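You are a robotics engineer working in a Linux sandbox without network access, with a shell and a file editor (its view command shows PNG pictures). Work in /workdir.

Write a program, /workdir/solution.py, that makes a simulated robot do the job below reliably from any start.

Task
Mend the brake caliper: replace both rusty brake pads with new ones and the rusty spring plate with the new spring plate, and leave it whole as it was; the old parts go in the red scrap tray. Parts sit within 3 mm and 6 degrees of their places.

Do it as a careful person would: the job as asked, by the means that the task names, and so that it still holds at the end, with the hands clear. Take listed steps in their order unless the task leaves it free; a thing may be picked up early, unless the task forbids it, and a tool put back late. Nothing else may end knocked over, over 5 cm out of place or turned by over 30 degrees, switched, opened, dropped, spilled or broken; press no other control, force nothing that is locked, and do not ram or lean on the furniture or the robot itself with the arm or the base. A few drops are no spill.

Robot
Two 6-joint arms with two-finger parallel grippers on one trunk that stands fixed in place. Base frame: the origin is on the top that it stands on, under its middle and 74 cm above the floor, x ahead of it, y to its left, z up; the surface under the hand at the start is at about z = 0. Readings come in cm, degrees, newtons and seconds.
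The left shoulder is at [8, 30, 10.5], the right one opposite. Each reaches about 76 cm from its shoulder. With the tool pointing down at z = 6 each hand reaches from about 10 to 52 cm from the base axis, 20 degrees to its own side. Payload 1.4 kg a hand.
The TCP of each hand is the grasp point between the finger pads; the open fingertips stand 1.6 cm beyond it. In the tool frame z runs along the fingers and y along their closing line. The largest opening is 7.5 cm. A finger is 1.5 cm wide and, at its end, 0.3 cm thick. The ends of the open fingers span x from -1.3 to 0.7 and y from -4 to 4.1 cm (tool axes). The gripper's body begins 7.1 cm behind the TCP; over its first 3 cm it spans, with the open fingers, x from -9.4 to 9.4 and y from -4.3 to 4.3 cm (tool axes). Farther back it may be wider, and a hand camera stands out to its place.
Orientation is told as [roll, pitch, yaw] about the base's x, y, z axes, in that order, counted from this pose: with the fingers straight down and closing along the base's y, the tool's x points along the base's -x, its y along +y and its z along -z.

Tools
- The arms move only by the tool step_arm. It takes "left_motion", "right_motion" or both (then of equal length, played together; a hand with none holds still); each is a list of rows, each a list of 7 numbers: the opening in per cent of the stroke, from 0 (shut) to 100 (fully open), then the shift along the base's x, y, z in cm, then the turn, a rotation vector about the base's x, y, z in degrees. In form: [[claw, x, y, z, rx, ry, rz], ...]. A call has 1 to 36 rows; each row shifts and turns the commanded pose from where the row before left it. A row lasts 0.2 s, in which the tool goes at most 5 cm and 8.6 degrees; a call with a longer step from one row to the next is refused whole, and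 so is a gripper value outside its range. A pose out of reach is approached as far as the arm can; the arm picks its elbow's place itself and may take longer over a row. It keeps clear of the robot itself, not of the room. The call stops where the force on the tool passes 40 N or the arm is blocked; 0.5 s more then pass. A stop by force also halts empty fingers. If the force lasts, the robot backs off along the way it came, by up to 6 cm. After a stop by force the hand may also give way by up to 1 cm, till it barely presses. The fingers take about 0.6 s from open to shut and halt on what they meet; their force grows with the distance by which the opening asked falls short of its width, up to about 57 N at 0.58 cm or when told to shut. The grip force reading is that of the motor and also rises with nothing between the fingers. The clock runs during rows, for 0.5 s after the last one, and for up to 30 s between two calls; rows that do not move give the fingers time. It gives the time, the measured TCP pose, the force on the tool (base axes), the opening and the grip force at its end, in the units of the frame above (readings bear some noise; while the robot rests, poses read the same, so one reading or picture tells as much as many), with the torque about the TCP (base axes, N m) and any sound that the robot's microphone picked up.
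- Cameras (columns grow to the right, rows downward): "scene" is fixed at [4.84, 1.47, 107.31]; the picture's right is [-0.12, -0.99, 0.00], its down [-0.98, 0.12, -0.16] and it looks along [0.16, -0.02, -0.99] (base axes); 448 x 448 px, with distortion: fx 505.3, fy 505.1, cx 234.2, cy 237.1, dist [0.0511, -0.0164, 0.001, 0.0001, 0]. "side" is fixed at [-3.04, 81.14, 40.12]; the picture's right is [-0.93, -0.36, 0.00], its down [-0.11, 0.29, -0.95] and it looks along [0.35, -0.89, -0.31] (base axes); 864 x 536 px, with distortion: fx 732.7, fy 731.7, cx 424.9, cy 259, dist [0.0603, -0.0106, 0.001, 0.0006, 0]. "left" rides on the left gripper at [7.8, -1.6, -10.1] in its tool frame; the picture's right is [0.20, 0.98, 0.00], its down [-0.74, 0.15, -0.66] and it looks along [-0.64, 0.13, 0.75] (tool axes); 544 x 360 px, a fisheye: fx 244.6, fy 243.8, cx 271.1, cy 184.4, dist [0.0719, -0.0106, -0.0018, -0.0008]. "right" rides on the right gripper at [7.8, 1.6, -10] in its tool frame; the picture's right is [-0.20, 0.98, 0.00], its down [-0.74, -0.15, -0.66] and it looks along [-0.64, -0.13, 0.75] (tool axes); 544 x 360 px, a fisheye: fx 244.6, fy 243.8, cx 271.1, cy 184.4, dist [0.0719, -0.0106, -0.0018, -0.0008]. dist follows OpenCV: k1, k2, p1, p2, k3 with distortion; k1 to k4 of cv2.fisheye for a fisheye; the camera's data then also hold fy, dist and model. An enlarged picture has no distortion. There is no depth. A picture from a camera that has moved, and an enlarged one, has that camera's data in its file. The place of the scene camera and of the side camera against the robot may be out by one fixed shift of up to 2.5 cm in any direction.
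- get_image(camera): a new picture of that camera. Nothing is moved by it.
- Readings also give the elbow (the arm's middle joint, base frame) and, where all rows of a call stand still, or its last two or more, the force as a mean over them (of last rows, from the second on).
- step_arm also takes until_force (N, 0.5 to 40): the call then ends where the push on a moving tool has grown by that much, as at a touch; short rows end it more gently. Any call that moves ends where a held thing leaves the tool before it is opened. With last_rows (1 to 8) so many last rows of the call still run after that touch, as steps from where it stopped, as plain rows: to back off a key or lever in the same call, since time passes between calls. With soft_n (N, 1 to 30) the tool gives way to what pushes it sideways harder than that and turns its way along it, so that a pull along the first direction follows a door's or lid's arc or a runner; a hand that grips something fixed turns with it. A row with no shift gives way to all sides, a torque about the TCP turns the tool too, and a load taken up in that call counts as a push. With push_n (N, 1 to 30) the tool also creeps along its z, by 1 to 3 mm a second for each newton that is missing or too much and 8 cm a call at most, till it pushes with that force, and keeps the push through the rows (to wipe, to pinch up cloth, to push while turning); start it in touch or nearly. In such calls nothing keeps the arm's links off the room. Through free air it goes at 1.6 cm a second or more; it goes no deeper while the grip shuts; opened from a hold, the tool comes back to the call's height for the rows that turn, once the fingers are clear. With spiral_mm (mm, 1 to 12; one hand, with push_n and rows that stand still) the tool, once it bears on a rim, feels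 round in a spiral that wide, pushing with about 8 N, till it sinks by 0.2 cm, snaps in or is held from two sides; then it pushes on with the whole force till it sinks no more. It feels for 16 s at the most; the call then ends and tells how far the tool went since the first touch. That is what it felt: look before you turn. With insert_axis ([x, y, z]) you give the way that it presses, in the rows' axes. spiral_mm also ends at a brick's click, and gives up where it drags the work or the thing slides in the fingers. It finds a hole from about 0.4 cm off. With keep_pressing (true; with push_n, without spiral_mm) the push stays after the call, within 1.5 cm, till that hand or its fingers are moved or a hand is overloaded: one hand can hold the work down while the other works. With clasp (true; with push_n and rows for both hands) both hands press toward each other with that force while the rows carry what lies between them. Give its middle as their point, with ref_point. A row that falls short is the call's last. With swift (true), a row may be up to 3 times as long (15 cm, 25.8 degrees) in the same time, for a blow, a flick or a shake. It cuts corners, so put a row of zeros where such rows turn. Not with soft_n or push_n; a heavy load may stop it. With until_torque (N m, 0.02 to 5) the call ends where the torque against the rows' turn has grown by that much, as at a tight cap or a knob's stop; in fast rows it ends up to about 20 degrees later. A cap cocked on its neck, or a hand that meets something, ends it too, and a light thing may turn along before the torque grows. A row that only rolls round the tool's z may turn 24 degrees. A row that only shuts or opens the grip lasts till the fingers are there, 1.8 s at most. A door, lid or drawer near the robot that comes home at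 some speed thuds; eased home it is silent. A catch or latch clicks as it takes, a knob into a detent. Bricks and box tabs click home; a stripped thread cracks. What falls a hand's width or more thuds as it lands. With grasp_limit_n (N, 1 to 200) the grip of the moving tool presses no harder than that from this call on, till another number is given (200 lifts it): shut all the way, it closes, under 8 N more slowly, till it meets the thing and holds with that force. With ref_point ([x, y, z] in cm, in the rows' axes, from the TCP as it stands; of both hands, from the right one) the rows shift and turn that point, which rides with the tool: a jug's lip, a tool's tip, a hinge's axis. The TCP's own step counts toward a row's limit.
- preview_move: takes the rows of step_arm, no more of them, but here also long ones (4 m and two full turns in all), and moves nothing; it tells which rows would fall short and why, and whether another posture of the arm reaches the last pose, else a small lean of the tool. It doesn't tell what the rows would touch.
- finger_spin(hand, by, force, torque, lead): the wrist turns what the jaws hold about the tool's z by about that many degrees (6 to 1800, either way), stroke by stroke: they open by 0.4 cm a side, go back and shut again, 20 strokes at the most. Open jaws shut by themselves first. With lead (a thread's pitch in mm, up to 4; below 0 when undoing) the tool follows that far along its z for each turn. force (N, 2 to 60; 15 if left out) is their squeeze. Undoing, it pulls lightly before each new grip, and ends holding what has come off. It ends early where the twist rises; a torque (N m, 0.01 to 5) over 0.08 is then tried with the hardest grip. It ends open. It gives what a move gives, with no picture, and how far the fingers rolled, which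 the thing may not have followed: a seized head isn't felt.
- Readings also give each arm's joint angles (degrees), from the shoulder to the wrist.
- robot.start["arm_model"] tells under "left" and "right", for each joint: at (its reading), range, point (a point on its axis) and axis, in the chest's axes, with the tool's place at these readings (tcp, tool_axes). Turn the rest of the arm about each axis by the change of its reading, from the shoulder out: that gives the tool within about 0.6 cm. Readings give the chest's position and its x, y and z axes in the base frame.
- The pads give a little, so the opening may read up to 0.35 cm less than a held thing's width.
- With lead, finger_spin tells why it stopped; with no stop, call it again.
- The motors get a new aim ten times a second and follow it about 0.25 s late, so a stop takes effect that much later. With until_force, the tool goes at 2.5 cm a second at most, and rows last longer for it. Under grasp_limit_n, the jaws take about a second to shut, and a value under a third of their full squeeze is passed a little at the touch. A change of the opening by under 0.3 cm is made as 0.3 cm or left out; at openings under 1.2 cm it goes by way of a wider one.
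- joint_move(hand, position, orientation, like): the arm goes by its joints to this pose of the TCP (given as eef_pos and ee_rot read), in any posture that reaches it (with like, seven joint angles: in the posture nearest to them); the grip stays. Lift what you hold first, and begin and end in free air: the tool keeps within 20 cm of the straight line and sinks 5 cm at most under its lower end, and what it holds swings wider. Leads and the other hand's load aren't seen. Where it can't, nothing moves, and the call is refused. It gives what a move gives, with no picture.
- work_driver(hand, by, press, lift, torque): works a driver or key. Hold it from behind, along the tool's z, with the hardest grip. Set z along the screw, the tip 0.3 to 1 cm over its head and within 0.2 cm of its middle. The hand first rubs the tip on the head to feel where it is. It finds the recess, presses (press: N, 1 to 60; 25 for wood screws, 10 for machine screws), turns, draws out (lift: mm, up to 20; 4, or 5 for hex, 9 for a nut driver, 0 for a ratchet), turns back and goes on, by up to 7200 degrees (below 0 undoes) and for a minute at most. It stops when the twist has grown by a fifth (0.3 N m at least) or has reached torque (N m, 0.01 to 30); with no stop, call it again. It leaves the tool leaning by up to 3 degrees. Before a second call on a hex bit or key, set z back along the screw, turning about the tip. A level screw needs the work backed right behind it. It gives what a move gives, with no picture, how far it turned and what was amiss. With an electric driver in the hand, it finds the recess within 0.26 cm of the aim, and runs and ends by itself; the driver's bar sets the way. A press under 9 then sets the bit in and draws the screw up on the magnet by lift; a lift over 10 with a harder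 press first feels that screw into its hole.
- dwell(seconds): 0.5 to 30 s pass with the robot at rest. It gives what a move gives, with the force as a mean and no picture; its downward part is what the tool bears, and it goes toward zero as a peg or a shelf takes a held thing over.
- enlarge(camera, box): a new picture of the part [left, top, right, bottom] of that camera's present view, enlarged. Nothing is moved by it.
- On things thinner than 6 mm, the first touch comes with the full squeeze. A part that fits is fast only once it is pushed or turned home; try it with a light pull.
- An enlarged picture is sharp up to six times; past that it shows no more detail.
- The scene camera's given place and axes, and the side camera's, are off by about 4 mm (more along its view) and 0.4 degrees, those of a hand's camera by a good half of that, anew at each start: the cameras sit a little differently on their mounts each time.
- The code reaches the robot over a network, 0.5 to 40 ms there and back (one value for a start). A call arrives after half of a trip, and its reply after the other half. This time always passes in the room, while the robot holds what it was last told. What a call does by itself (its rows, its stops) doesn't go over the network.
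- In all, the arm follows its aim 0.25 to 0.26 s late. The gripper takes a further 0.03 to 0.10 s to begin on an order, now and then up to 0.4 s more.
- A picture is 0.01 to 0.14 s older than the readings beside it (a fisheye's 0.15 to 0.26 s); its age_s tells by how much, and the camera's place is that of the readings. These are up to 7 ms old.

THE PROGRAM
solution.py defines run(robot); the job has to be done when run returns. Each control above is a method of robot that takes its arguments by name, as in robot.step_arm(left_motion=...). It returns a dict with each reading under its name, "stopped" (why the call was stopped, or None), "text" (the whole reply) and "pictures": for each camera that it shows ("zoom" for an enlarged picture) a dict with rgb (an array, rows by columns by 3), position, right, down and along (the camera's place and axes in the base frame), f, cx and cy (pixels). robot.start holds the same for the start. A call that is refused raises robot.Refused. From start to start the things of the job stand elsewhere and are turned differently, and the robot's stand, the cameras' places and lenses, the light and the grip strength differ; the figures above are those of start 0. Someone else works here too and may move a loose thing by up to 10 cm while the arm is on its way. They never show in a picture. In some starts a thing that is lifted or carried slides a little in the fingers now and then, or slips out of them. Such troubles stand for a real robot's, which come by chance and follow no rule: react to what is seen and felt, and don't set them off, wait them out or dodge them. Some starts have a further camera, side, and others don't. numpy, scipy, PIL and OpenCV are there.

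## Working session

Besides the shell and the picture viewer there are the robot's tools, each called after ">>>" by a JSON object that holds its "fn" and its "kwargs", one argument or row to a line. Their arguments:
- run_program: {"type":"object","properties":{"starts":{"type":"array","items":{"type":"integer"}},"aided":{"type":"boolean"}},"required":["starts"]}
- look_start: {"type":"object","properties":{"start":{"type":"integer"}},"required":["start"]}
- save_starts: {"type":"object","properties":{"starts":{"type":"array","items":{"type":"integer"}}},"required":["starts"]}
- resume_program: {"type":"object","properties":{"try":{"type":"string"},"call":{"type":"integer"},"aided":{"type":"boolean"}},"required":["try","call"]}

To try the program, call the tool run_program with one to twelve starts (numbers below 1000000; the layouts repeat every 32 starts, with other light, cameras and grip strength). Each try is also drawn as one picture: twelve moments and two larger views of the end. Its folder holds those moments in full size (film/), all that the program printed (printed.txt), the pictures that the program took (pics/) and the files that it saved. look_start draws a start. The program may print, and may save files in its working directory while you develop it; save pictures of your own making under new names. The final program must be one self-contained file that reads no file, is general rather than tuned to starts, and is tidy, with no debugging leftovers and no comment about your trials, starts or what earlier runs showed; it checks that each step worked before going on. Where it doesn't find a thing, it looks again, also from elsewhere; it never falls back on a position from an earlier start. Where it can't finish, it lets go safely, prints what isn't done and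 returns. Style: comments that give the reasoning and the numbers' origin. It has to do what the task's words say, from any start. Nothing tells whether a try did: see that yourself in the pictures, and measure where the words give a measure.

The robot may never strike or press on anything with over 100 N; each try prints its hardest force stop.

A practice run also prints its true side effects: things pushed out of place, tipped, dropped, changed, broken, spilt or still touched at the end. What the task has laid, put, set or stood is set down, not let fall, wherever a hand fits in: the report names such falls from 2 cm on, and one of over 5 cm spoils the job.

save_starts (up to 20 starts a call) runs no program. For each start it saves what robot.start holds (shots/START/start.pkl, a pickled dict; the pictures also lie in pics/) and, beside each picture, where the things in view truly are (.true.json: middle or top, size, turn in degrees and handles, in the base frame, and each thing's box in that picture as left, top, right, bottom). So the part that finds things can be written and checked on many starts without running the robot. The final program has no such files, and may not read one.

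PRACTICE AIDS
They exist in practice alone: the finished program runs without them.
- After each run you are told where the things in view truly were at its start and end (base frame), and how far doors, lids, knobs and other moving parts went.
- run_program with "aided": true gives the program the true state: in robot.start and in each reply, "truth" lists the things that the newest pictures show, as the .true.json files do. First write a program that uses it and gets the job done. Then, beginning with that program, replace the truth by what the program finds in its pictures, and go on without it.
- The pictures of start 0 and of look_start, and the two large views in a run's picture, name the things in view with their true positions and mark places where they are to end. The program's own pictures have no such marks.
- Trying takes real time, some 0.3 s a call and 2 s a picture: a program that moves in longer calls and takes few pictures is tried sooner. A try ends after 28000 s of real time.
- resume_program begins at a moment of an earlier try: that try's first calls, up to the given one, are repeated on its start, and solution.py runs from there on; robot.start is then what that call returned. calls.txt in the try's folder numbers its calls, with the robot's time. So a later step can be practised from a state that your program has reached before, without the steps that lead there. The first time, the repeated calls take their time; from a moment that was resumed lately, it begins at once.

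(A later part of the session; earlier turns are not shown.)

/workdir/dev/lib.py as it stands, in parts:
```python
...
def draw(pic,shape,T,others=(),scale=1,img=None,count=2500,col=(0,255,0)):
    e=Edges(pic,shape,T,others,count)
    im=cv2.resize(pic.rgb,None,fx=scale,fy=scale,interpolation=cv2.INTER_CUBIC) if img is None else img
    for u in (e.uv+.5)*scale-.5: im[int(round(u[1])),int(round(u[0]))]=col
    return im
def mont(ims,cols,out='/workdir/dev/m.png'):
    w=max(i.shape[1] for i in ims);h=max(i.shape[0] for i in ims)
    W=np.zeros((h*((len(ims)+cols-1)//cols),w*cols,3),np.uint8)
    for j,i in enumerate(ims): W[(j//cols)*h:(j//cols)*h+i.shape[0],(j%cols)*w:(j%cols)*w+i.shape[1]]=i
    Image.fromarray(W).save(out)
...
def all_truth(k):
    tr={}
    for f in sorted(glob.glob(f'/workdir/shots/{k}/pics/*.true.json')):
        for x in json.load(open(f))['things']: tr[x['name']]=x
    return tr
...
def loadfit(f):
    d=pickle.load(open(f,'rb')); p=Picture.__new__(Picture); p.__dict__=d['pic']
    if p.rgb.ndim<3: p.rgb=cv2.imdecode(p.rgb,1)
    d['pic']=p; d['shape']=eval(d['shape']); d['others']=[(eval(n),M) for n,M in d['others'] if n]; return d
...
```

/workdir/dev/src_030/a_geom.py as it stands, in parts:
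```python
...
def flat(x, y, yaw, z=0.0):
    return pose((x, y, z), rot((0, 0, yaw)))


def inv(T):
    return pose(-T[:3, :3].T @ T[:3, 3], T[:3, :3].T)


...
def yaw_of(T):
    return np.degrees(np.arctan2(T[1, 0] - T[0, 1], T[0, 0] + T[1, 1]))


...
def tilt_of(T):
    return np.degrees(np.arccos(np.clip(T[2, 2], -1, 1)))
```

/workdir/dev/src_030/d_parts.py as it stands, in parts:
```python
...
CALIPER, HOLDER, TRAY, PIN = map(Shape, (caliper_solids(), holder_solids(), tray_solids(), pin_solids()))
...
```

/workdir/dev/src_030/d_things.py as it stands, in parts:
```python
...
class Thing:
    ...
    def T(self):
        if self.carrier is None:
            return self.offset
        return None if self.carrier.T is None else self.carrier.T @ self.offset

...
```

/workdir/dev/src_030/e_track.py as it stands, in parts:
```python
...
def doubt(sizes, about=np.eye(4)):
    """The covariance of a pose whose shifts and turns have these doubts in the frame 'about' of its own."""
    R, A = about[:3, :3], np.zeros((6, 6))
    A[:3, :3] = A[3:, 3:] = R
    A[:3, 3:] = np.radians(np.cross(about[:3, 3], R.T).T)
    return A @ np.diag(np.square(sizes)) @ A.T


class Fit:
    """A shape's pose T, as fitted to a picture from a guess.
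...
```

```bash
cd /workdir/runs/030_start183 && sed -n '34,59p;165,300p' log.txt | cut -c1-220
```

```text
===== seek tray pad holder new spring plate #44 165s
    reaches   travel T [-40.28 -11.94  27.97] e [-0.06  0.08 -0.03] [ 0.   0.1 -0.2] f [1. 1. 1.] w 7.5  #45
  f018_view
  f019_TRAY SWEEP side [ 37.  -33.5] 0.50 499 [ 35.55 -26.58  -0.34] yaw 89 tilt 0 38.0s
     bareness 0.77
  f020_HOLDER SWEEP side [27.  29.5] 0.54 650 [26.95 25.12 -0.05] yaw 107 tilt 0 14.5s
     bareness 0.91
  f021_NEW_SPRING SWEEP side [34.  38.5] 0.58 589 [32.87 38.11 -0.39] yaw -118 tilt 1 18.2s
     bareness 0.94
    reaches   travel T [-30.25  -4.98  27.97] e [ 0.1  -0.02 -0.03] [ 0.3  0.1 -0. ] f [-1.  2.  3.] w 7.5  #50
  f022_view
    reaches   travel T [ -5.01 -13.34  27.95] e [-0.14 -0.13 -0.05] [-0.6  0.1 -0.1] f [-1. -0. -4.] w 7.5  #53
  f023_view
    reaches   travel T [-13.49  -5.54  27.95] e [ 0.05  0.28 -0.05] [-0.1 -0.1  0.1] f [ 0. -4. -5.] w 7.5  #56
  f024_view
    reaches   travel T [-18.94  -4.08  28.06] e [ 0.06 -0.03  0.06] [ 0.4 -0.   0.2] f [-0.  3.  4.] w 7.5  #59
  f025_view
    reaches   travel T [-15.43  -5.11  27.98] e [-0.12 -0.03 -0.02] [-0.   0.   0.1] f [ 1. -1. -2.] w 7.5  #62
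  f026_view
    reaches   travel T [23.01 -2.17 17.37] e [0.14 0.   0.2 ] [-0.  -0.1 -0. ] f [-2. -1.  1.] w 7.5  #65
  f027_TRAY SWEEP hand [ 35.55 -26.59] 0.29 888 [ 35.75 -25.43  -0.01] yaw 91 tilt 1 1.7s
    reaches   travel T [-19.75 -12.19  19.53] e [-0.05 -0.13 -0.13] [ 0.3  0.4 -0.6] f [2. 2. 3.] w 7.5  #68
  f028_HOLDER SWEEP hand [26.95 25.11] 0.58 915 [26.76 25.25 -0.15] yaw 108 tilt 0 2.5s
    reaches   travel T [-28.96  -6.03  19.61] e [-0.19 -0.07 -0.24] [-0.3  0.3  0.7] f [ 2. -3. -4.] w 7.5  #71
  f029_NEW_SPRING SWEEP hand [32.85 38.1 ] 0.53 533 [32.57 38.8  -0.15] yaw 62 tilt 0 3.4s
  -> [('tray', [35.5, -26.6, -0.3], 89), ('pad holder', [26.8, 25.3, -0.1], 108), ('new spring plate', [32.6, 38.8, -0.2], 62)] [[0.8, 0.1, -1.8]]
    take_out  lift   H [-0.05 -0.1  12.68] e [-0.05 -0.06 -0.02] [-0.1  0.   0.1] f [-5. -5. -3.] w 1.52  #181
  f043_OLD_SPRING sight_held 0.61 742 [ 0.03 -0.02 -0.11 -0.08  0.92 -0.04]
  grip change [-0.03 -0.01  0.12  0.09  0.92  0.02]
    reaches   travel H [28.45 -2.09  5.05] e [ 0.1  -0.04  0.4 ] [ 0.  -0.4  0.2] f [-2. -1.  2.] w 1.52  #184
  f044_TRAY sight 0.38 739 [-0.45 -0.09 -0.01 -0.48 -1.15  1.62]
  f045_OLD_SPRING sight_held 0.55 754 [-0.09  0.   -0.24 -0.02  1.04  0.06]
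  grip change [ 0.11  0.    0.21 -0.    1.21 -0.07]
    settle    glide  H [28.73 -2.34  1.98] e [-0.21 -0.19  0.05] [-0.2  0.2 -0.2] f [-3. -1.  2.] w 1.52  #188
    settle    glide  H [29.02 -2.11  2.05] e [0.05 0.01 0.11] [ 0.1 -0.3  0.1] f [-11.  -6.  -2.] w 1.52  #189
    set_down  push   H [28.73 -2.15  1.05] e [-0.21 -0.01 -0.28] [-0.2  0.2  0.1] f [5. 3. 2.] w 1.52  #190
    set_down  push   H [28.99 -2.15  0.93] e [ 0.01 -0.02  0.19] [ 0.  -0.4  0. ] f [5. 3. 8.] w 1.52  #191
    let_go    glide  T [27.72 -2.07  9.53] e [0.27 0.12 0.09] [ 0.3 -0.6 -0.1] f [-10.  -6.  -3.] w 3.02  #193
  f046_OLD_SPRING sight 0.64 622 [-0.67  0.11  0.19 -0.18 -0.49 -1.25]
===== scrap rusty pad #195 534s
    reaches   travel T [ 2.26 -0.57 15.29] e [-0.06 -0.02 -0.12] [ 0.  -0.1  0.3] f [5. 4. 3.] w 2.42  #196
  f047_CALIPER sight_caliper 0.56 716 [-0.05  0.07  0.04  0.16  0.16 -0.02]
    settle    glide  T [ 2.19 -0.71 13.44] e [-0.13 -0.16 -0.06] [-0.3  0.2 -0.1] f [3. 4. 3.] w 2.42  #199
    settle    glide  T [ 2.36 -0.53 13.42] e [ 0.04  0.02 -0.09] [-0.  -0.1 -0.2] f [-6. -3. -3.] w 2.42  #200
    close_on  push   T [ 2.35 -0.54 12.21] e [0.01 0.   0.05] [-0.1  0.1 -0.1] f [-1. -0.  2.] w 2.42  #201
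    close_on  push   T [ 2.27 -0.61 10.85] e [-0.05 -0.06 -0.05] [-0.2  0.2 -0. ] f [3. 3. 1.] w 2.42  #202
    take_out  lift   H [2.62 0.05 3.49] e [ 0.    0.04 -0.06] [ 0.1 -0.1  0. ] f [-2. -1. -7.] w 0.47  #204
    take_out  lift   H [2.61 0.07 4.31] e [0.01 0.05 0.01] [ 0.1 -0.   0.1] f [-3. -2. -6.] w 0.47  #205
    take_out  lift   H [2.61 0.03 5.16] e [0.01 0.02 0.11] [ 0.  0. -0.] f [-4. -4. -7.] w 0.47  #206
    take_out  lift   H [2.56 0.   5.87] e [-0.04 -0.01  0.07] [ 0.  0. -0.] f [-6. -5. -6.] w 0.47  #207
    take_out  lift   H [ 2.57 -0.02  6.59] e [-0.03 -0.03  0.04] [ 0.1  0.  -0. ] f [-6. -4. -7.] w 0.47  #208
    take_out  lift   H [ 2.43 -0.    7.25] e [-0.15 -0.02 -0.05] [0.1 0.1 0.1] f [-4. -4. -7.] w 0.47  #209
    take_out  lift   H [ 2.53 -0.12  7.98] e [-0.06 -0.15 -0.07] [ 0.2  0.  -0.1] f [-7. -3. -8.] w 0.47  #210
    take_out  lift   H [2.52 0.02 8.77] e [-0.11  0.   -0.04] [ 0.1 -0.3  0.1] f [-4. -5. -7.] w 0.47  #211
    take_out  lift   H [2.58 0.   9.54] e [-0.06  0.01 -0.02] [-0.  -0.3  0.1] f [-6. -5. -7.] w 0.47  #212
    take_out  lift   H [ 2.59 -0.08 10.22] e [-0.02 -0.07 -0.08] [-0.1 -0.1 -0. ] f [-6. -3. -9.] w 0.47  #213
  f048_OLD_PAD sight_held 0.59 495 [ 0.02  0.11  0.    0.83 -0.15  0.03]
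  grip change [-0.01 -0.    0.01  0.13 -0.83 -0.08]
    reaches   travel H [43.56  6.02  4.93] e [-0.15  0.07 -0.05] [ 0.1  0.8 -0.3] f [3. 3. 0.] w 0.47  #216
  f049_TRAY sight 0.26 237 [-0.41 -0.44 -0.13  0.02  0.01  0.62]
===== seek tray #218 569s
   >> heard: thud, thud, thud
    reaches   travel H [-41.62 -10.39  20.11] e [ 0.27 -0.04 -0.17] [-0.2  0.1  0.2] f [-1.  1.  0.] w 0.47  #219
  f050_view
  f051_TRAY SWEEP side [ 67. -57.] 0.22 485 [ 81.93 -72.62   0.41] yaw 115 tilt 1 11.4s
    reaches   travel H [-33.34  -2.17  20.89] e [ 0.2   0.07 -0.18] [-0.  -0.6  0. ] f [-1. -0. -2.] w 0.47  #222
  f052_view
  f053_TRAY SWEEP hand [ 30.5 -27. ] 0.44 156 [ 34.67 -22.74   0.03] yaw -1 tilt 0 3.5s
     bareness 0.86
    reaches   travel H [21.69 -2.1   9.81] e [-0.1  -0.08 -0.26] [-0.5  0.4 -0.1] f [9. 5. 2.] w 0.47  #226
  f054_TRAY SWEEP hand [ 34.68 -22.74] 0.24 791 [ 34.78 -24.09   0.31] yaw -92 tilt 1 2.0s
  -> [('tray', [34.7, -22.7, 0.0], -1)] [[0.8, 0.1, -1.8]]
TROUBLE the tray is not where it was @persist,persist,g,scrap #228
===== withdraw #228 639s
    withdraw  glide  H [21.54 -1.98  9.68] e [-0.14  0.1  -0.12] [-0.1  0.2  0.2] f [-5. -3. -6.] w 0.47  #229
===== scrap rusty pad #229 642s
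  f055_OLD_PAD sight_held 0.41 511 [-0.   -0.14 -0.69 -1.83 -0.   -0.05]
  f056_OLD_PAD sight_held 0.53 515 [ 0.01 -1.16 -0.64 -8.16 -0.06 -0.02]
  grip change [0.28 0.   0.65 0.08 0.16 0.02]
    reaches   travel H [40.02  7.26  5.51] e [-0.41  0.2  -0.08] [0.2 0.4 0.5] f [ 2.  2. -1.] w 0.47  #232
  f057_TRAY sight 0.47 343 [ 1.63 -0.66  0.1  -0.06 -0.11  0.96]
  f058_OLD_PAD sight_held 0.57 518 [-0.    0.03 -0.05 -0.1   0.   -0.03]
  grip change [-0.03  0.    0.06  0.01  0.1   0.03]
    settle    glide  H [40.91  8.8   2.91] e [-0.13  0.04 -0.05] [ 0.1  0.4 -0.1] f [-12.  -9.  -4.] w 0.47  #236
    set_down  push   H [40.96  8.79  2.29] e [-0.08  0.02 -0.08] [ 0.1  0.4 -0.1] f [-11.  -9.  -4.] w 0.47  #237
    set_down  push   H [41.1   8.81  2.01] e [0.04 0.04 0.24] [ 0.1  0.3 -0.1] f [-0. -0.  0.] w 0.47  #238
    let_go    glide  T [32.12  8.88 11.9 ] e [0.23 0.2  0.02] [ 0.6 -0.7  0.2] f [10.  8.  0.] w 7.47  #240
  f059_OLD_PAD sight 0.66 479 [ 0.22 -0.03 -0.31 -0.84 -0.55 -0.23]
===== scrap rusty pad #242 669s
    reaches   travel T [-2.43 -0.41 15.57] e [-0.11  0.14  0.17] [ 0.3 -0.3 -0. ] f [5. 5. 3.] w 2.35  #243
  f060_CALIPER sight_caliper 0.53 825 [-0.05  0.02  0.01 -0.11  0.02  0.09]
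    settle    glide  T [-2.1  -0.58 13.64] e [ 0.22 -0.03  0.13] [ 0.2 -0.4  0.1] f [2. 3. 2.] w 2.35  #246
    settle    glide  T [-2.17 -0.44 13.47] e [ 0.15  0.11 -0.03] [ 0.1 -0.1 -0.1] f [-3. -4. -2.] w 2.35  #247
    settle    glide  T [-2.35 -0.51 13.49] e [-0.03  0.04 -0.02] [-0.1  0.1  0. ] f [ 3.  3. -0.] w 2.35  #248
    close_on  push   T [-2.41 -0.56 12.33] e [-0.08 -0.03  0.14] [-0.2  0.1 -0. ] f [1. 1. 3.] w 2.35  #249
    close_on  push   T [-2.49 -0.53 10.91] e [-0.17  0.02  0.01] [-0.2  0.1  0.2] f [1. 0. 2.] w 2.35  #250
    take_out  lift   H [-2.66  0.04  3.52] e [-0.05  0.05 -0.03] [-0.   0.1  0.1] f [-1. -1. -7.] w 0.47  #252
    take_out  lift   H [-2.66  0.11  4.39] e [-0.05  0.1   0.09] [0.1 0.1 0. ] f [-2. -3. -6.] w 0.47  #253
    take_out  lift   H [-2.61  0.06  5.21] e [-0.    0.05  0.16] [ 0.   0.1 -0.1] f [-4. -5. -7.] w 0.47  #254
    take_out  lift   H [-2.65  0.04  5.84] e [-0.04  0.03  0.04] [ 0.   0.2 -0.1] f [-2. -4. -7.] w 0.47  #255
    take_out  lift   H [-2.6   0.05  6.61] e [-0.01  0.05  0.06] [ 0.1 -0.   0.1] f [-5. -5. -8.] w 0.47  #256
    take_out  lift   H [-2.63  0.01  7.35] e [-0.04  0.    0.05] [ 0.1 -0.   0.1] f [-2. -3. -6.] w 0.47  #257
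    take_out  lift   H [-2.51 -0.    8.15] e [ 0.08 -0.01  0.1 ] [ 0.1 -0.  -0. ] f [-5. -5. -7.] w 0.47  #258
    take_out  lift   H [-2.55  0.04  8.82] e [0.04 0.02 0.02] [0.1 0.  0. ] f [-4. -5. -7.] w 0.47  #259
    take_out  lift   H [-2.48 -0.05  9.67] e [ 0.11 -0.07  0.12] [ 0.1 -0.1 -0.1] f [-3. -5. -8.] w 0.47  #260
    take_out  lift   H [-2.56 -0.06 10.45] e [ 0.02 -0.07  0.15] [ 0.1 -0.1  0. ] f [-4. -5. -8.] w 0.47  #261
  f061_OLD_PAD sight_held 0.57 632 [-0.01 -0.16 -0.06 -0.66  0.02  0.1 ]
  grip change [-0.06 -0.    0.08 -0.02 -0.66 -0.1 ]
    reaches   travel H [33.91  2.29  4.38] e [-0.14 -0.03 -0.12] [-0.1  0.6 -0.1] f [ 1. -1.  1.] w 0.47  #264
  f062_TRAY sight 0.15 465 [-0.28 -0.58  0.    0.03  0.2   1.33]
===== seek tray #266 705s
    reaches   travel H [-42.06 -10.81  20.14] e [ 0.14 -0.08 -0.02] [-0.3  0.  -0.1] f [-0.  0. -5.] w 0.47  #267
  f063_view
  f064_TRAY SWEEP side [ 67. -57.] 0.15 571 [ 79.29 -71.75   0.37] yaw -168 tilt 0 10.7s
    reaches   travel H [-33.64  -1.75  21.26] e [0.19 0.05 0.02] [ 0.1 -0.6  0. ] f [-1.  1.  1.] w 0.47  #270
  f065_view
  f066_TRAY SWEEP hand [ 30.5 -27.5] 0.38 206 [ 34.78 -22.67   0.13] yaw -0 tilt 0 3.4s
  f067_TRAY SWEEP hand [72.5 38. ] 0.10 556 [90.42 43.51  0.01] yaw 179 tilt 0 11.4s
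    reaches   travel H [ -0.85 -13.02  20.93] e [-0.08 -0.14 -0.06] [-0.   0.3 -0.1] f [-1.  2. -2.] w 0.47  #275
  f068_view
  f069_TRAY SWEEP hand [ 41. -22.] 0.17 905 [ 36.75 -23.12  -0.13] yaw 0 tilt 0 11.9s
  f070_TRAY SWEEP hand [ 72.5 -14.5] 0.15 739 [ 68.68 -22.83  -0.25] yaw -94 tilt 0 12.7s
  f071_TRAY SWEEP hand [ 72.5 -52.5] 0.26 499 [ 70.02 -42.72  -0.06] yaw 6 tilt 0 3.8s
    reaches   travel H [-12.88  -3.43  20.09] e [-0.01  0.15 -0.07] [0.2 0.  0. ] f [-0. -3. -9.] w 0.47  #281
  f072_view
  f073_TRAY SWEEP hand [ 37.  -23.5] 0.29 555 [ 35.11 -24.53  -0.12] yaw 92 tilt 0 5.3s
  f074_TRAY SWEEP hand [72.5 22.5] 0.14 325 [96.88 12.51  0.18] yaw 75 tilt 0 13.3s
  f075_TRAY SWEEP hand [ 72.5 -15. ] 0.15 530 [ 75.9  -26.07  -0.06] yaw -138 tilt 0 10.5s
    reaches   travel H [-20.36   0.36  21.09] e [ 0.15 -0.03 -0.15] [-0.3 -0.5 -0. ] f [-0.  1.  2.] w 0.47  #287
  f076_view
  f077_TRAY SWEEP hand [72.5 14.5] 0.10 636 [93.73  0.92 -0.02] yaw 81 tilt 0 12.4s
  f078_TRAY SWEEP hand [ 31.5 -11. ] 0.08 61 [ 34.75 -15.05  -0.01] yaw -27 tilt 0 2.8s
    reaches   travel H [-12.27  -2.22  20.91] e [-0.12  0.12 -0.07] [-0.   0.6  0.2] f [ 1. -1. -6.] w 0.47  #292
  f079_view
  f080_TRAY SWEEP hand [72.5 17. ] 0.11 641 [92.84 22.31  0.01] yaw 95 tilt 0 13.2s
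    reaches   travel H [ -1.07 -15.24  20.17] e [0.05 0.08 0.02] [-0.1  0.1 -0.1] f [ -2.  -1. -10.] w 0.47  #296
  f081_view
  f082_TRAY SWEEP hand [72.5 -0.5] 0.16 230 [ 92.09 -14.76  -0.24] yaw 169 tilt 0 4.0s
  f083_TRAY SWEEP hand [ 42.5 -20. ] 0.12 527 [ 36.13 -26.87   0.08] yaw -175 tilt 0 7.9s
    reaches   travel H [-31.63  -2.89  19.87] e [-0.2  -0.01 -0.27] [-0.3 -0.1  1.1] f [ 1. -1. -4.] w 0.47  #301
  f084_view
  f085_TRAY SWEEP hand [72.5 16.5] 0.09 337 [94.57  9.79 -0.11] yaw -162 tilt 0 4.5s
    reaches   travel H [-4.37 -7.49 21.18] e [-0.03 -0.15 -0.08] [-0.5 -0.6 -0.3] f [1. 1. 3.] w 0.47  #305
  f086_view
  f087_TRAY SWEEP hand [ 36.5 -23.5] 0.27 819 [ 36.14 -22.91  -0.04] yaw 1 tilt 1 12.5s
  f088_TRAY SWEEP hand [ 72.5 -19.5] 0.14 613 [ 82.39 -32.92   0.06] yaw 167 tilt 0 12.6s
  f089_TRAY SWEEP hand [ 61.5 -58. ] 0.13 680 [ 68.61 -53.03  -0.21] yaw 88 tilt 1 11.8s
    reaches   travel H [-37.77  -4.57  20.94] e [-0.02 -0.07 -0.05] [-0.5  0.4  0. ] f [ 0.  1. -3.] w 0.47  #311
  f090_view
TROUBLE not found: tray @g,scrap,g,seek #313
===== withdraw #313 1227s
    withdraw  glide  H [-37.72  -4.55  20.95] e [0.05 0.05 0.01] [ 0.   0.  -0.3] f [-0. -1. -5.] w 0.47  #314
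===== scrap rusty pad #314 1228s
  f091_OLD_PAD sight_held 0.61 630 [-0.   -0.02  0.01  0.01  0.04 -0.1 ]
  grip change [-0.03  0.   -0.    0.07  0.01  0.08]
    reaches   travel H [34.04  2.19  4.36] e [-0.04 -0.1  -0.18] [-0.3  0.3 -0.2] f [-3. -3. -2.] w 0.47  #318
  f092_TRAY sight 0.16 468 [-0.32 -0.53  0.09 -0.06 -0.24  1.09]
===== seek tray #320 1248s
    reaches   travel H [-42.33 -10.86  20.3 ] e [-0.05 -0.18  0.11] [-0.   0.4  0.1] f [-1.  3.  2.] w 0.47  #321
  f093_view
  f094_TRAY SWEEP side [ 67. -57.] 0.16 568 [ 79.3  -71.74   0.37] yaw -168 tilt 0 11.2s
    reaches   travel H [-33.59  -1.68  21.29] e [0.2  0.09 0.05] [ 0.3 -0.7 -0.1] f [-1.  2.  2.] w 0.47  #324
```

```bash
cd /workdir/runs/030_start183 && ls | grep -v "^f[0-9]\|^L0\|state"; cat printed.txt | head; cd /workdir; python3 - <<'E'
import sys; sys.path.insert(0,'dev')
exec(open('dev/lib.py').read())
print(all_truth(183%32)['scrap tray'] if 'scrap tray' in all_truth(183%32) else all_truth(183%32).keys())
R='runs/030_start183/'
ims=[np.array(Image.open(R+n+'.jpg')) for n in ['f019_TRAY','f027_TRAY','f044_TRAY','f049_TRAY','f054_TRAY','f062_TRAY']]
ims=[cv2.resize(i,(544,int(544*i.shape[0]/i.shape[1]))) for i in ims]
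mont(ims,3)
E
```

```text
calls.txt
film
film.png
log.txt
pics
printed.txt
solution.py
Gave up: not found: tray.
Not done: scrap a rusty pad, fit a new pad, fit a new pad, fit a new spring plate, put back a pin, put back a pin.
dict_keys(['new blue brake pad', 'new spring plate', 'pad pin', 'rusty brake pad', 'rusty spring plate', 'red scrap tray inside', 'red scrap tray', 'pad holder', 'leaflet', 'caliper brush', 'pad paste tub', 'caliper cleaner aerosol'])
```

View /workdir/dev/m.png

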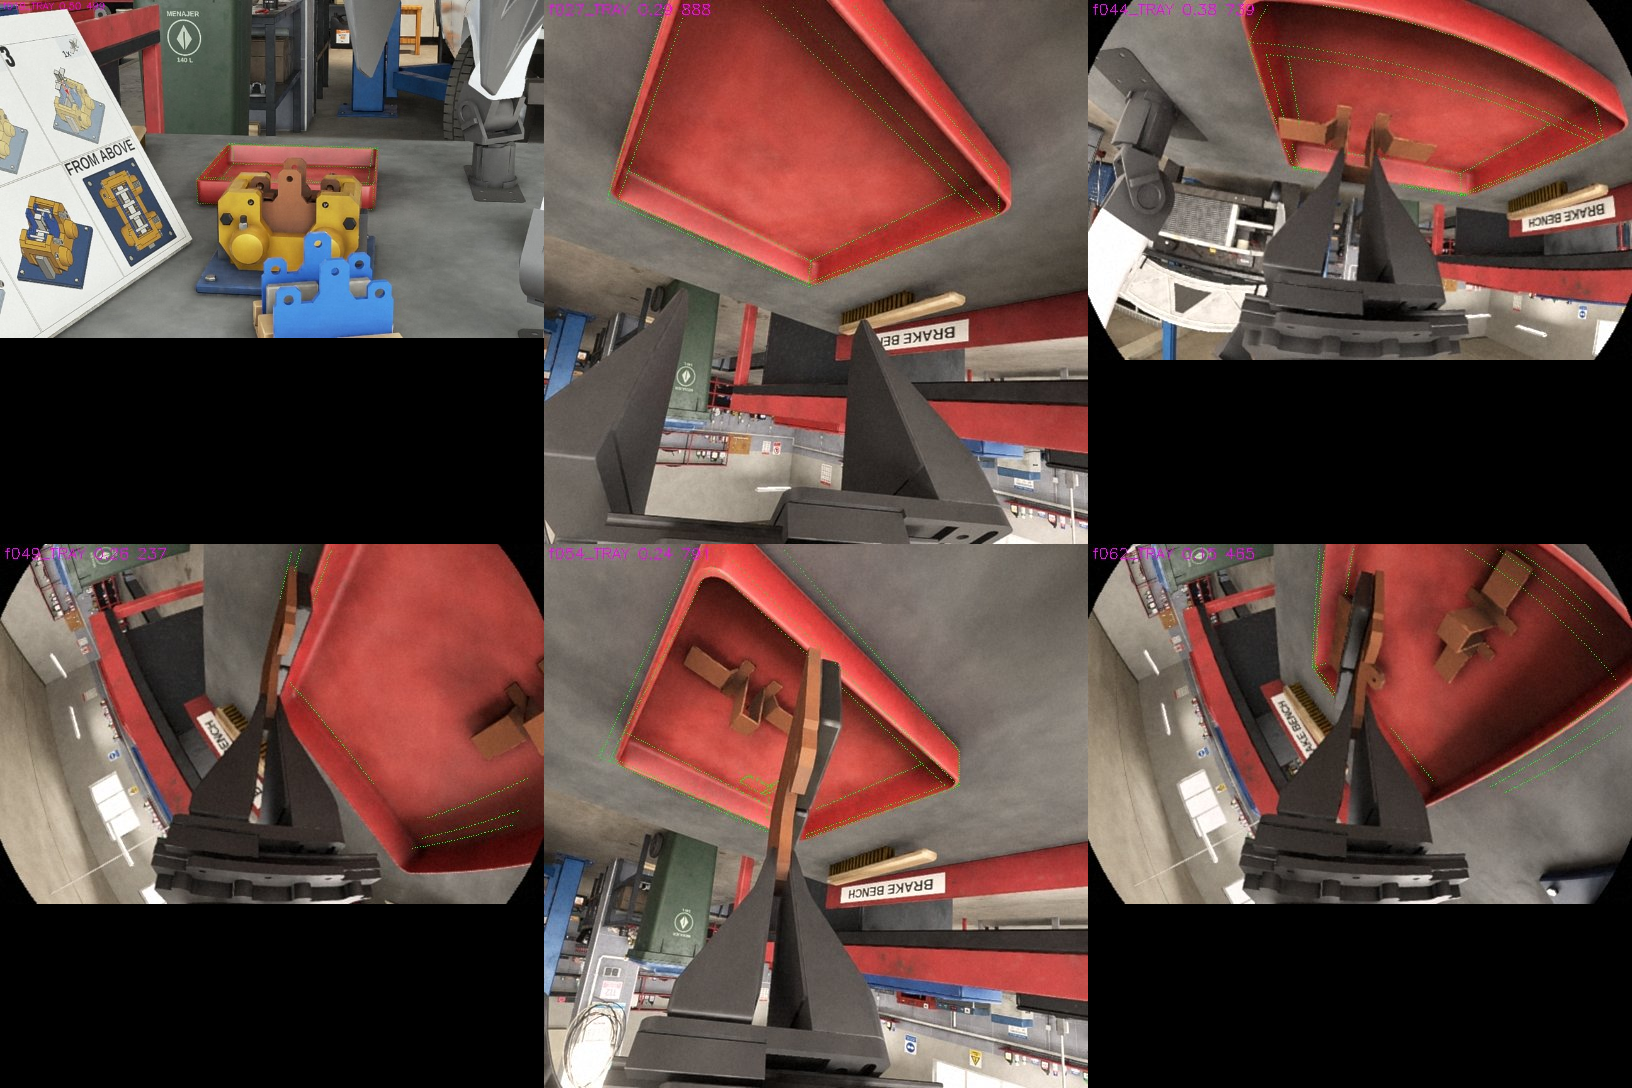

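```bash
cd /workdir; python3 - <<'E'
exec(open('dev/lib.py').read())
for k in range(32):
    t=all_truth(k); print(k,[ (n,t[n].get('centre'),t[n].get('size'),t[n].get('yaw')) for n in ('red scrap tray','leaflet') if n in t])
E
```

```text
0 [('red scrap tray', [35.0, -24.5, 1.8], [22.0, 24.0, 3.5], -90.0), ('leaflet', [62.5, 17.0, 13.3], [42.0, 19.3, 26.5], -86.0)]
1 [('red scrap tray', [35.0, -24.5, 1.8], [22.0, 24.0, 3.5], -90.0), ('leaflet', [55.2, 16.3, 13.3], [42.0, 19.3, 26.5], -77.0)]
2 [('red scrap tray', [35.0, -24.5, 1.8], [22.0, 24.0, 3.5], -90.0), ('leaflet', [54.3, 11.8, 13.3], [42.0, 19.3, 26.5], -92.0)]
3 [('red scrap tray', [63.3, -42.1, 1.8], [22.0, 24.0, 3.5], -45.0), ('leaflet', [59.7, -0.8, 13.3], [42.0, 19.3, 26.5], -48.0)]
4 [('red scrap tray', [56.2, -42.1, 1.8], [22.0, 24.0, 3.5], -45.0), ('leaflet', [52.6, -3.2, 13.3], [42.0, 19.3, 26.5], -44.0)]
5 [('red scrap tray', [35.0, -24.5, 1.8], [22.0, 24.0, 3.5], -90.0), ('leaflet', [59.7, 9.5, 13.3], [42.0, 19.3, 26.5], -93.0)]
6 [('red scrap tray', [35.0, -24.5, 1.8], [22.0, 24.0, 3.5], -90.0), ('leaflet', [62.4, 12.4, 13.3], [42.0, 19.3, 26.5], -89.0)]
7 [('red scrap tray', [35.0, -24.5, 1.8], [22.0, 24.0, 3.5], -90.0), ('leaflet', [56.3, 16.2, 13.3], [42.0, 19.3, 26.5], -95.0)]
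8 [('red scrap tray', [63.3, -42.1, 1.8], [22.0, 24.0, 3.5], -45.0), ('leaflet', [52.5, 4.2, 13.3], [42.0, 19.3, 26.5], -46.0)]
9 [('red scrap tray', [63.3, -42.1, 1.8], [22.0, 24.0, 3.5], -45.0), ('leaflet', [50.2, -4.6, 13.3], [42.0, 19.3, 26.5], -47.0)]
10 [('red scrap tray', [35.0, -24.5, 1.8], [22.0, 24.0, 3.5], -90.0), ('leaflet', [58.4, 15.1, 13.3], [42.0, 19.3, 26.5], -89.0)]
11 [('red scrap tray', [35.0, -24.5, 1.8], [22.0, 24.0, 3.5], -90.0), ('leaflet', [57.6, 21.1, 13.3], [42.0, 19.3, 26.5], -93.0)]
12 [('red scrap tray', [63.3, -42.1, 1.8], [22.0, 24.0, 3.5], -45.0), ('leaflet', [51.9, 1.5, 13.3], [42.0, 19.3, 26.5], -43.0)]
13 [('red scrap tray', [63.3, -42.1, 1.8], [22.0, 24.0, 3.5], -45.0), ('leaflet', [56.6, -0.1, 13.3], [42.0, 19.3, 26.5], -43.0)]
14 [('red scrap tray', [35.0, -24.5, 1.8], [22.0, 24.0, 3.5], -90.0), ('leaflet', [61.5, 2.5, 13.3], [42.0, 19.3, 26.5], -87.0)]
15 [('red scrap tray', [35.0, -24.5, 1.8], [22.0, 24.0, 3.5], -90.0), ('leaflet', [59.9, 3.1, 13.3], [42.0, 19.3, 26.5], -86.0)]
16 [('red scrap tray', [56.2, -42.1, 1.8], [22.0, 24.0, 3.5], -45.0), ('leaflet', [58.1, -5.0, 13.3], [42.0, 19.3, 26.5], -47.0)]
17 [('red scrap tray', [63.3, -42.1, 1.8], [22.0, 24.0, 3.5], -45.0), ('leaflet', [52.9, 0.5, 13.3], [42.0, 19.3, 26.5], -32.0)]
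18 [('red scrap tray', [35.0, -24.5, 1.8], [22.0, 24.0, 3.5], -90.0), ('leaflet', [62.2, 8.1, 13.3], [42.0, 19.3, 26.5], -90.0)]
19 [('red scrap tray', [35.0, -24.5, 1.8], [22.0, 24.0, 3.5], -90.0), ('leaflet', [61.8, 1.3, 13.3], [42.0, 19.3, 26.5], -93.0)]
20 [('red scrap tray', [56.2, -27.9, 1.8], [22.0, 24.0, 3.5], -45.0), ('leaflet', [57.0, 10.9, 13.3], [42.0, 19.3, 26.5], -43.0)]
21 [('red scrap tray', [35.0, -24.5, 1.8], [22.0, 24.0, 3.5], -90.0), ('leaflet', [59.5, -0.2, 13.3], [42.0, 19.3, 26.5], -90.0)]
22 [('red scrap tray', [35.0, -24.5, 1.8], [22.0, 24.0, 3.5], -90.0), ('leaflet', [57.7, 16.2, 13.3], [42.0, 19.3, 26.5], -103.0)]
23 [('red scrap tray', [35.0, -24.5, 1.8], [22.0, 24.0, 3.5], -90.0), ('leaflet', [58.4, 19.1, 13.3], [42.0, 19.3, 26.5], -104.0)]
24 [('red scrap tray', [35.0, -24.5, 1.8], [22.0, 24.0, 3.5], -90.0), ('leaflet', [60.3, 9.2, 13.3], [42.0, 19.3, 26.5], -85.0)]
25 [('red scrap tray', [63.3, -42.1, 1.8], [22.0, 24.0, 3.5], -45.0), ('leaflet', [51.5, -0.7, 13.3], [42.0, 19.3, 26.5], -34.0)]
26 [('red scrap tray', [35.0, -24.5, 1.8], [22.0, 24.0, 3.5], -90.0), ('leaflet', [59.2, 5.7, 13.3], [42.0, 19.3, 26.5], -90.0)]
27 [('red scrap tray', [35.0, -24.5, 1.8], [22.0, 24.0, 3.5], -90.0), ('leaflet', [61.0, 8.0, 13.3], [42.0, 19.3, 26.5], -88.0)]
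28 [('red scrap tray', [35.0, -24.5, 1.8], [22.0, 24.0, 3.5], -90.0), ('leaflet', [55.0, 20.2, 13.3], [42.0, 19.3, 26.5], -93.0)]
29 [('red scrap tray', [35.0, -24.5, 1.8], [22.0, 24.0, 3.5], -90.0), ('leaflet', [60.6, 9.5, 13.3], [42.0, 19.3, 26.5], -91.0)]
30 [('red scrap tray', [35.0, -24.5, 1.8], [22.0, 24.0, 3.5], -90.0), ('leaflet', [60.3, 9.3, 13.3], [42.0, 19.3, 26.5], -86.0)]
31 [('red scrap tray', [35.0, -24.5, 1.8], [22.0, 24.0, 3.5], -90.0), ('leaflet', [56.4, 17.1, 13.3], [42.0, 19.3, 26.5], -96.0)]
```

>>> {"fn": "save_starts", "kwargs": {
  "starts": [183]
}}

```text
shots/183: start.pkl, pics/000_scene.true.json, pics/000_right.true.json, pics/000_left.true.json, pics/000_side.true.json
```

```bash
cd /workdir; grep -h "TRAY" runs/030_*/log.txt runs/026_*/log.txt | grep -v "72.5\|67\. " | awk '{print}' | cut -c1-140 | grep "SWEEP hand" | head -60; for d in runs/030_* runs/026_* runs/025_*; do echo $d $(grep "TRAY sight" $d/log.txt | awk '{print $3}' | head -5); done
```

```text
  f025_TRAY SWEEP hand [ 34.34 -24.97] 0.44 900 [ 34.89 -25.1    0.1 ] yaw 89 tilt 1 3.2s
  f024_TRAY SWEEP hand [ 30.5 -27. ] 0.38 187 [ 34.73 -24.27  -0.02] yaw 88 tilt 0 6.1s
  f029_TRAY SWEEP hand [ 40.5 -22. ] 0.16 567 [ 36.67 -23.93   0.06] yaw 91 tilt 0 10.3s
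  f033_TRAY SWEEP hand [ 37.  -23.5] 0.41 377 [ 35.15 -24.62  -0.17] yaw 90 tilt 0 3.1s
  f036_TRAY SWEEP hand [ 35.16 -24.62] 0.49 887 [ 34.98 -24.62   0.31] yaw 90 tilt 1 1.2s
  f026_TRAY SWEEP hand [ 64.81 -41.95] 0.42 844 [ 65.3  -41.43   0.39] yaw 135 tilt 1 1.6s
  f048_TRAY SWEEP hand [ 57.53 -41.92] 0.51 870 [ 57.76 -42.56   0.18] yaw 135 tilt 1 1.2s
  f025_TRAY SWEEP hand [ 30.5 -27. ] 0.49 154 [ 34.77 -24.25  -0.01] yaw 92 tilt 0 1.7s
  f032_TRAY SWEEP hand [ 34.77 -24.25] 0.46 878 [ 34.9  -24.58   0.32] yaw 91 tilt 1 1.7s
  f026_TRAY SWEEP hand [ 34.98 -24.49] 0.52 867 [ 35.19 -24.83   0.26] yaw 90 tilt 1 5.7s
  f026_TRAY SWEEP hand [ 34.33 -23.98] 0.47 878 [ 34.75 -24.28   0.26] yaw 91 tilt 1 2.1s
  f027_TRAY SWEEP hand [ 35.55 -26.59] 0.29 888 [ 35.75 -25.43  -0.01] yaw 91 tilt 1 1.7s
  f053_TRAY SWEEP hand [ 30.5 -27. ] 0.44 156 [ 34.67 -22.74   0.03] yaw -1 tilt 0 3.5s
  f054_TRAY SWEEP hand [ 34.68 -22.74] 0.24 791 [ 34.78 -24.09   0.31] yaw -92 tilt 1 2.0s
  f066_TRAY SWEEP hand [ 30.5 -27.5] 0.38 206 [ 34.78 -22.67   0.13] yaw -0 tilt 0 3.4s
  f069_TRAY SWEEP hand [ 41. -22.] 0.17 905 [ 36.75 -23.12  -0.13] yaw 0 tilt 0 11.9s
  f073_TRAY SWEEP hand [ 37.  -23.5] 0.29 555 [ 35.11 -24.53  -0.12] yaw 92 tilt 0 5.3s
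  f078_TRAY SWEEP hand [ 31.5 -11. ] 0.08 61 [ 34.75 -15.05  -0.01] yaw -27 tilt 0 2.8s
  f083_TRAY SWEEP hand [ 42.5 -20. ] 0.12 527 [ 36.13 -26.87   0.08] yaw -175 tilt 0 7.9s
  f087_TRAY SWEEP hand [ 36.5 -23.5] 0.27 819 [ 36.14 -22.91  -0.04] yaw 1 tilt 1 12.5s
  f089_TRAY SWEEP hand [ 61.5 -58. ] 0.13 680 [ 68.61 -53.03  -0.21] yaw 88 tilt 1 11.8s
  f096_TRAY SWEEP hand [ 30.5 -27. ] 0.35 203 [ 34.7  -22.65   0.07] yaw -0 tilt 0 3.4s
  f099_TRAY SWEEP hand [ 41. -22.] 0.13 913 [ 37.56 -23.01   0.  ] yaw 0 tilt 0 11.9s
  f103_TRAY SWEEP hand [ 37.  -23.5] 0.31 563 [ 35.01 -24.52  -0.14] yaw 91 tilt 0 5.6s
  f108_TRAY SWEEP hand [ 32.  -11.5] 0.22 113 [ 39.95 -18.42  -0.02] yaw 138 tilt 0 2.9s
  f112_TRAY SWEEP hand [ 42.5 -20. ] 0.16 565 [ 61.72 -32.32   0.02] yaw -10 tilt 0 8.2s
  f117_TRAY SWEEP hand [ 36.5 -23.5] 0.28 826 [ 36.12 -22.77   0.03] yaw 1 tilt 1 12.4s
  f119_TRAY SWEEP hand [ 61.5 -57.5] 0.13 700 [ 68.71 -51.44  -0.09] yaw 85 tilt 0 11.6s
  f128_TRAY SWEEP hand [ 30.5 -27. ] 0.36 197 [ 34.74 -22.68   0.09] yaw 0 tilt 0 3.3s
  f131_TRAY SWEEP hand [ 41. -22.] 0.14 869 [ 37.03 -24.06  -0.07] yaw -90 tilt 0 12.1s
  f135_TRAY SWEEP hand [ 37.  -23.5] 0.32 560 [ 35.01 -24.55  -0.13] yaw 91 tilt 0 5.7s
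  f140_TRAY SWEEP hand [ 32. -12.] 0.18 213 [37.01 -0.4   0.06] yaw -86 tilt 0 3.3s
  f145_TRAY SWEEP hand [ 42.5 -20. ] 0.19 540 [ 35.23 -25.11   0.05] yaw 95 tilt 1 8.5s
  f150_TRAY SWEEP hand [ 36.5 -23.5] 0.29 833 [ 36.05 -22.75   0.01] yaw 0 tilt 1 11.8s
  f152_TRAY SWEEP hand [ 62. -58.] 0.13 673 [ 68.58 -52.81  -0.15] yaw 87 tilt 1 10.8s
  f164_TRAY SWEEP hand [ 30.5 -27.5] 0.37 164 [ 34.85 -22.67   0.05] yaw 2 tilt 0 3.5s
  f167_TRAY SWEEP hand [ 41.5 -22. ] 0.15 792 [ 57.7  -28.58  -0.06] yaw -90 tilt 1 11.8s
  f171_TRAY SWEEP hand [ 37. -24.] 0.28 545 [ 35.33 -24.73  -0.16] yaw 90 tilt 0 5.6s
  f177_TRAY SWEEP hand [ 31.5 -11. ] 0.19 88 [ 39.79 -18.53  -0.01] yaw 140 tilt 0 2.8s
  f182_TRAY SWEEP hand [ 43.  -19.5] 0.13 536 [ 62.36 -29.96  -0.06] yaw -89 tilt 0 8.3s
  f187_TRAY SWEEP hand [ 36.5 -24. ] 0.26 811 [ 36.04 -22.69   0.05] yaw 1 tilt 1 11.3s
  f189_TRAY SWEEP hand [ 62.  -57.5] 0.14 681 [ 68.52 -52.53  -0.19] yaw 87 tilt 1 12.4s
  f196_TRAY SWEEP hand [ 30.5 -27. ] 0.36 211 [ 34.67 -22.71   0.05] yaw -0 tilt 0 3.4s
  f199_TRAY SWEEP hand [ 41.5 -22. ] 0.13 841 [ 59.9  -31.71   0.  ] yaw 8 tilt 0 11.6s
  f203_TRAY SWEEP hand [ 37.  -23.5] 0.31 555 [ 34.98 -24.63  -0.16] yaw 91 tilt 0 5.3s
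  f208_TRAY SWEEP hand [ 31.5 -11.5] 0.19 105 [ 40.04 -18.37  -0.03] yaw 137 tilt 0 3.0s
  f213_TRAY SWEEP hand [ 43.  -19.5] 0.26 532 [ 35.25 -24.71  -0.28] yaw 94 tilt 1 7.4s
  f217_TRAY SWEEP hand [ 36.5 -24. ] 0.26 828 [ 36.15 -23.04  -0.12] yaw 0 tilt 1 10.8s
  f219_TRAY SWEEP hand [ 62. -58.] 0.19 776 [ 68.8  -51.2   -0.08] yaw 0 tilt 0 11.4s
  f227_TRAY SWEEP hand [ 30.5 -27. ] 0.34 218 [ 34.67 -22.49   0.11] yaw 0 tilt 0 3.1s
  f230_TRAY SWEEP hand [ 41.5 -22. ] 0.11 806 [ 57.79 -28.36   0.05] yaw -90 tilt 0 11.7s
  f234_TRAY SWEEP hand [ 37. -24.] 0.30 557 [ 35.1  -24.64  -0.13] yaw 91 tilt 0 5.2s
  f239_TRAY SWEEP hand [ 32. -12.] 0.18 208 [37.28 -0.66  0.02] yaw -87 tilt 0 3.2s
  f244_TRAY SWEEP hand [ 42.5 -19.5] 0.20 532 [ 35.36 -25.11   0.  ] yaw 95 tilt 1 7.5s
  f248_TRAY SWEEP hand [ 36.5 -23.5] 0.29 833 [ 36.1  -22.76  -0.07] yaw 0 tilt 0 11.2s
  f250_TRAY SWEEP hand [ 61.5 -57.5] 0.12 718 [ 67.82 -50.28  -0.01] yaw 85 tilt 0 11.4s
  f263_TRAY SWEEP hand [ 30.5 -27. ] 0.38 168 [ 34.87 -22.72   0.05] yaw 1 tilt 0 3.1s
  f266_TRAY SWEEP hand [ 41.5 -22. ] 0.11 769 [ 58.28 -30.86  -0.06] yaw -93 tilt 0 11.2s
  f270_TRAY SWEEP hand [ 37. -24.] 0.30 555 [ 35.07 -24.67  -0.13] yaw 92 tilt 0 5.5s
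  f275_TRAY SWEEP hand [ 32. -12.] 0.18 201 [37.01 -0.41  0.06] yaw -86 tilt 0 3.2s
runs/030_start167 0.51 0.54 0.64
runs/030_start171 0.52 0.51 0.56
runs/030_start173 0.48 0.50 0.56
runs/030_start176 0.58 0.46 0.56
runs/030_start178 0.50 0.50 0.58
runs/030_start179 0.46 0.53 0.59
runs/030_start181 0.50 0.46 0.55
runs/030_start183 0.38 0.26 0.47 0.15 0.16
runs/030_start185 0.48 0.52 0.55
runs/030_start186 0.48 0.58 0.55
runs/030_start189 0.51 0.53 0.58
runs/030_start191 0.52 0.57 0.60
runs/026_start129 0.62 0.35 0.57
runs/026_start131 0.55 0.37 0.54
runs/026_start136 0.65 0.53 0.54
runs/026_start138 0.56 0.63 0.63
runs/026_start140 0.61 0.40 0.51
runs/026_start142 0.63 0.53 0.57
runs/026_start145 0.63 0.48 0.58
runs/026_start148 0.57 0.42 0.41
runs/026_start150 0.53 0.51 0.55
runs/026_start152 0.30 0.51 0.60
runs/026_start155 0.54
runs/026_start158 0.51 0.53 0.54
runs/025_start100 0.52 0.41 0.61
runs/025_start102 0.61 0.55 0.58
runs/025_start104 0.64 0.52 0.59
runs/025_start106 0.54 0.47 0.56
runs/025_start111 0.55 0.59 0.62
runs/025_start113
runs/025_start115 0.51 0.42 0.45
runs/025_start118 0.54 0.54 0.59
runs/025_start124 0.62 0.50 0.58
runs/025_start96 0.54 0.56 0.60
runs/025_start97 0.56 0.57 0.62
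runs/025_start98 0.52 0.54 0.63
```

```bash
cd /workdir; python3 - <<'E'
exec(open('dev/lib.py').read())
t=all_truth(183); print(t['red scrap tray'], t['red scrap tray inside'], t['leaflet'])
t=all_truth(23); print(t['red scrap tray'])
R='runs/030_start183/'
d=loadfit(R+'f027_TRAY.pkl'); pic=d['pic']
ims=[draw(pic,TRAY,inv(pic.T)@d['T'],[(s,inv(pic.T)@M) for s,M in d['others']])]
for g in [flat(35,-24.5,90),flat(35.3,-24.8,90)]:
    f=Fit(pic,TRAY,g,d['others'],1.0,doubt([1,1,.3,.6,.6,6])); print(f.score,f.count,f.T[:3,3],yaw_of(f.T),tilt_of(f.T))
    f=Fit(pic,TRAY,g,d['others'],1.0,doubt([1,1,1,2,2,6])); print(f.score,f.count,f.T[:3,3],yaw_of(f.T),tilt_of(f.T))
ims.append(draw(pic,TRAY,inv(pic.T)@f.T,[(s,inv(pic.T)@M) for s,M in d['others']]))
mont(ims,2)
E
sed -n 8,33p runs/030_start183/log.txt | cut -c1-200
```

```text
{'name': 'red scrap tray', 'centre': [35.0, -24.5, 1.8], 'size': [22.0, 24.0, 3.5], 'yaw': -90.0, 'tilt': 0, 'foot_top_z': [0.0, 3.5], 'box': [337, 214, 498, 271]} {'name': 'red scrap tray inside', 'top': [35.0, -24.5, 0.4], 'size': [20.4, 22.4], 'yaw': -90.0} {'name': 'leaflet', 'centre': [58.4, 19.1, 13.3], 'size': [42.0, 19.3, 26.5], 'yaw': -104.0, 'tilt': 0, 'foot_top_z': [0.0, 26.5], 'box': [-32, 93, 333, 471]}
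{'name': 'red scrap tray', 'centre': [35.0, -24.5, 1.8], 'size': [22.0, 24.0, 3.5], 'yaw': -90.0, 'tilt': 0, 'foot_top_z': [0.0, 3.5], 'box': [500, 295, 767, 472]}
0.3988657834292122 903 [ 35.59 -24.42   0.32] 90.42941698822591 0.8411981135721439
0.40673047018329245 900 [ 35.58 -24.4    0.35] 90.34713877646095 0.9339038619447461
0.389020457322163 895 [ 35.99 -24.52   0.15] 90.37222641839479 1.3354250754265864
0.40691113494792186 898 [ 35.58 -24.4    0.35] 90.34281872440532 0.9369257535246631
===== calibrate #10 63s
    reaches   travel T [-4.53 -5.07 21.62] e [ 0.03 -0.1  -0.07] [ 0.   0.2 -0.1] f [-1.  0.  3.] w 7.5  #11
  f005_CALIPER SWEEP hand [31.06  7.1 ] 0.51 711 [31.03  7.34 -0.47] yaw -90 tilt 2 7.9s
  f006_CALIPER sight_caliper 0.52 763 [-0.    0.02  0.03  0.04 -0.01  0.01]
    reaches   travel T [-1.25 -7.2  18.09] e [ 0.09 -0.02 -0.01] [ 0.1  0.1 -0.2] f [1. 0. 3.] w 7.5  #15
  f007_CALIPER sight_caliper 0.52 790 [ 0.21 -0.09  0.06 -0.13 -0.39 -0.09]
    reaches   travel T [-4.03 -4.63 16.55] e [ 0.03 -0.07  0.07] [-0.1 -0.2  0. ] f [4. 0. 3.] w 7.5  #18
  f008_CALIPER sight_caliper 0.55 729 [-0.13 -0.19 -0.24 -0.23 -0.03  0.09]
    reaches   travel T [-8.37 -4.77 13.92] e [-0.06 -0.02  0.12] [0.2 0.1 0. ] f [0. 2. 3.] w 7.5  #21
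  f009_CALIPER sight_caliper 0.42 679 [ 0.1  -0.12 -0.01 -0.2   0.37 -0.29]
    reaches   travel T [-3.66 -8.93 13.85] e [ 0.09 -0.12  0.05] [-0.2 -0.3 -0.6] f [-2. -0. -4.] w 7.5  #24
  f010_CALIPER sight_caliper 0.53 685 [-0.08 -0.04 -0.03  0.01  0.52 -0.04]
    reaches   travel T [-4.13 -4.46 16.47] e [-0.07  0.09 -0.01] [-0.   0.2  0.3] f [-1. -3. -2.] w 7.5  #27
  f011_CALIPER sight_caliper 0.54 850 [ 0.03  0.03  0.03  0.09 -0.05 -0.21]
    reaches   travel T [-6.78 -1.14 15.88] e [ 0.02  0.01 -0.15] [-0.1  0.3 -0.1] f [ 0. -6. -4.] w 7.5  #30
  f012_CALIPER sight_caliper 0.51 735 [-0.01 -0.03  0.03  0.07 -0.17 -0.11]
    reaches   travel T [-2.13 -2.58 17.51] e [ 0.12 -0.07 -0.05] [-0.3  0.3 -0. ] f [-4. -5. -5.] w 7.5  #33
  f013_CALIPER sight_caliper 0.52 756 [-0.06  0.06 -0.02  0.08 -0.11  0.12]
    reaches   travel T [ 1.21 -7.52 14.23] e [ 0.1  -0.04 -0.09] [-0.4 -0.5 -0.1] f [3. 2. 1.] w 7.5  #36
  f014_CALIPER sight_caliper 0.49 724 [ 0.05 -0.06 -0.01 -0.1  -0.27  0.07]
    reaches   travel T [-7.75  0.36 14.12] e [-0.2   0.11 -0.2 ] [-0.   0.4 -0.2] f [-0.  3.  3.] w 7.5  #39
  f015_CALIPER sight_caliper 0.48 715 [ 0.04  0.01  0.04  0.23 -0.14 -0.07]
    reaches   travel T [-40.12 -11.92  27.93] e [ 0.1   0.09 -0.07] [0.2 0.1 0.2] f [-1.  1. -3.] w 7.5  #42
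  f016_CALIPER SWEEP scene [31.85  7.21] 1.0s
  f017_CALIPER SWEEP side [31.85  7.21] 0.39 549 [31.06  7.11  1.84] yaw -90 tilt 0 24.1s
  -> [('caliper', [31.8, 7.2, 0.0], -90)] [[0.8, 0.1, -1.8]]
```

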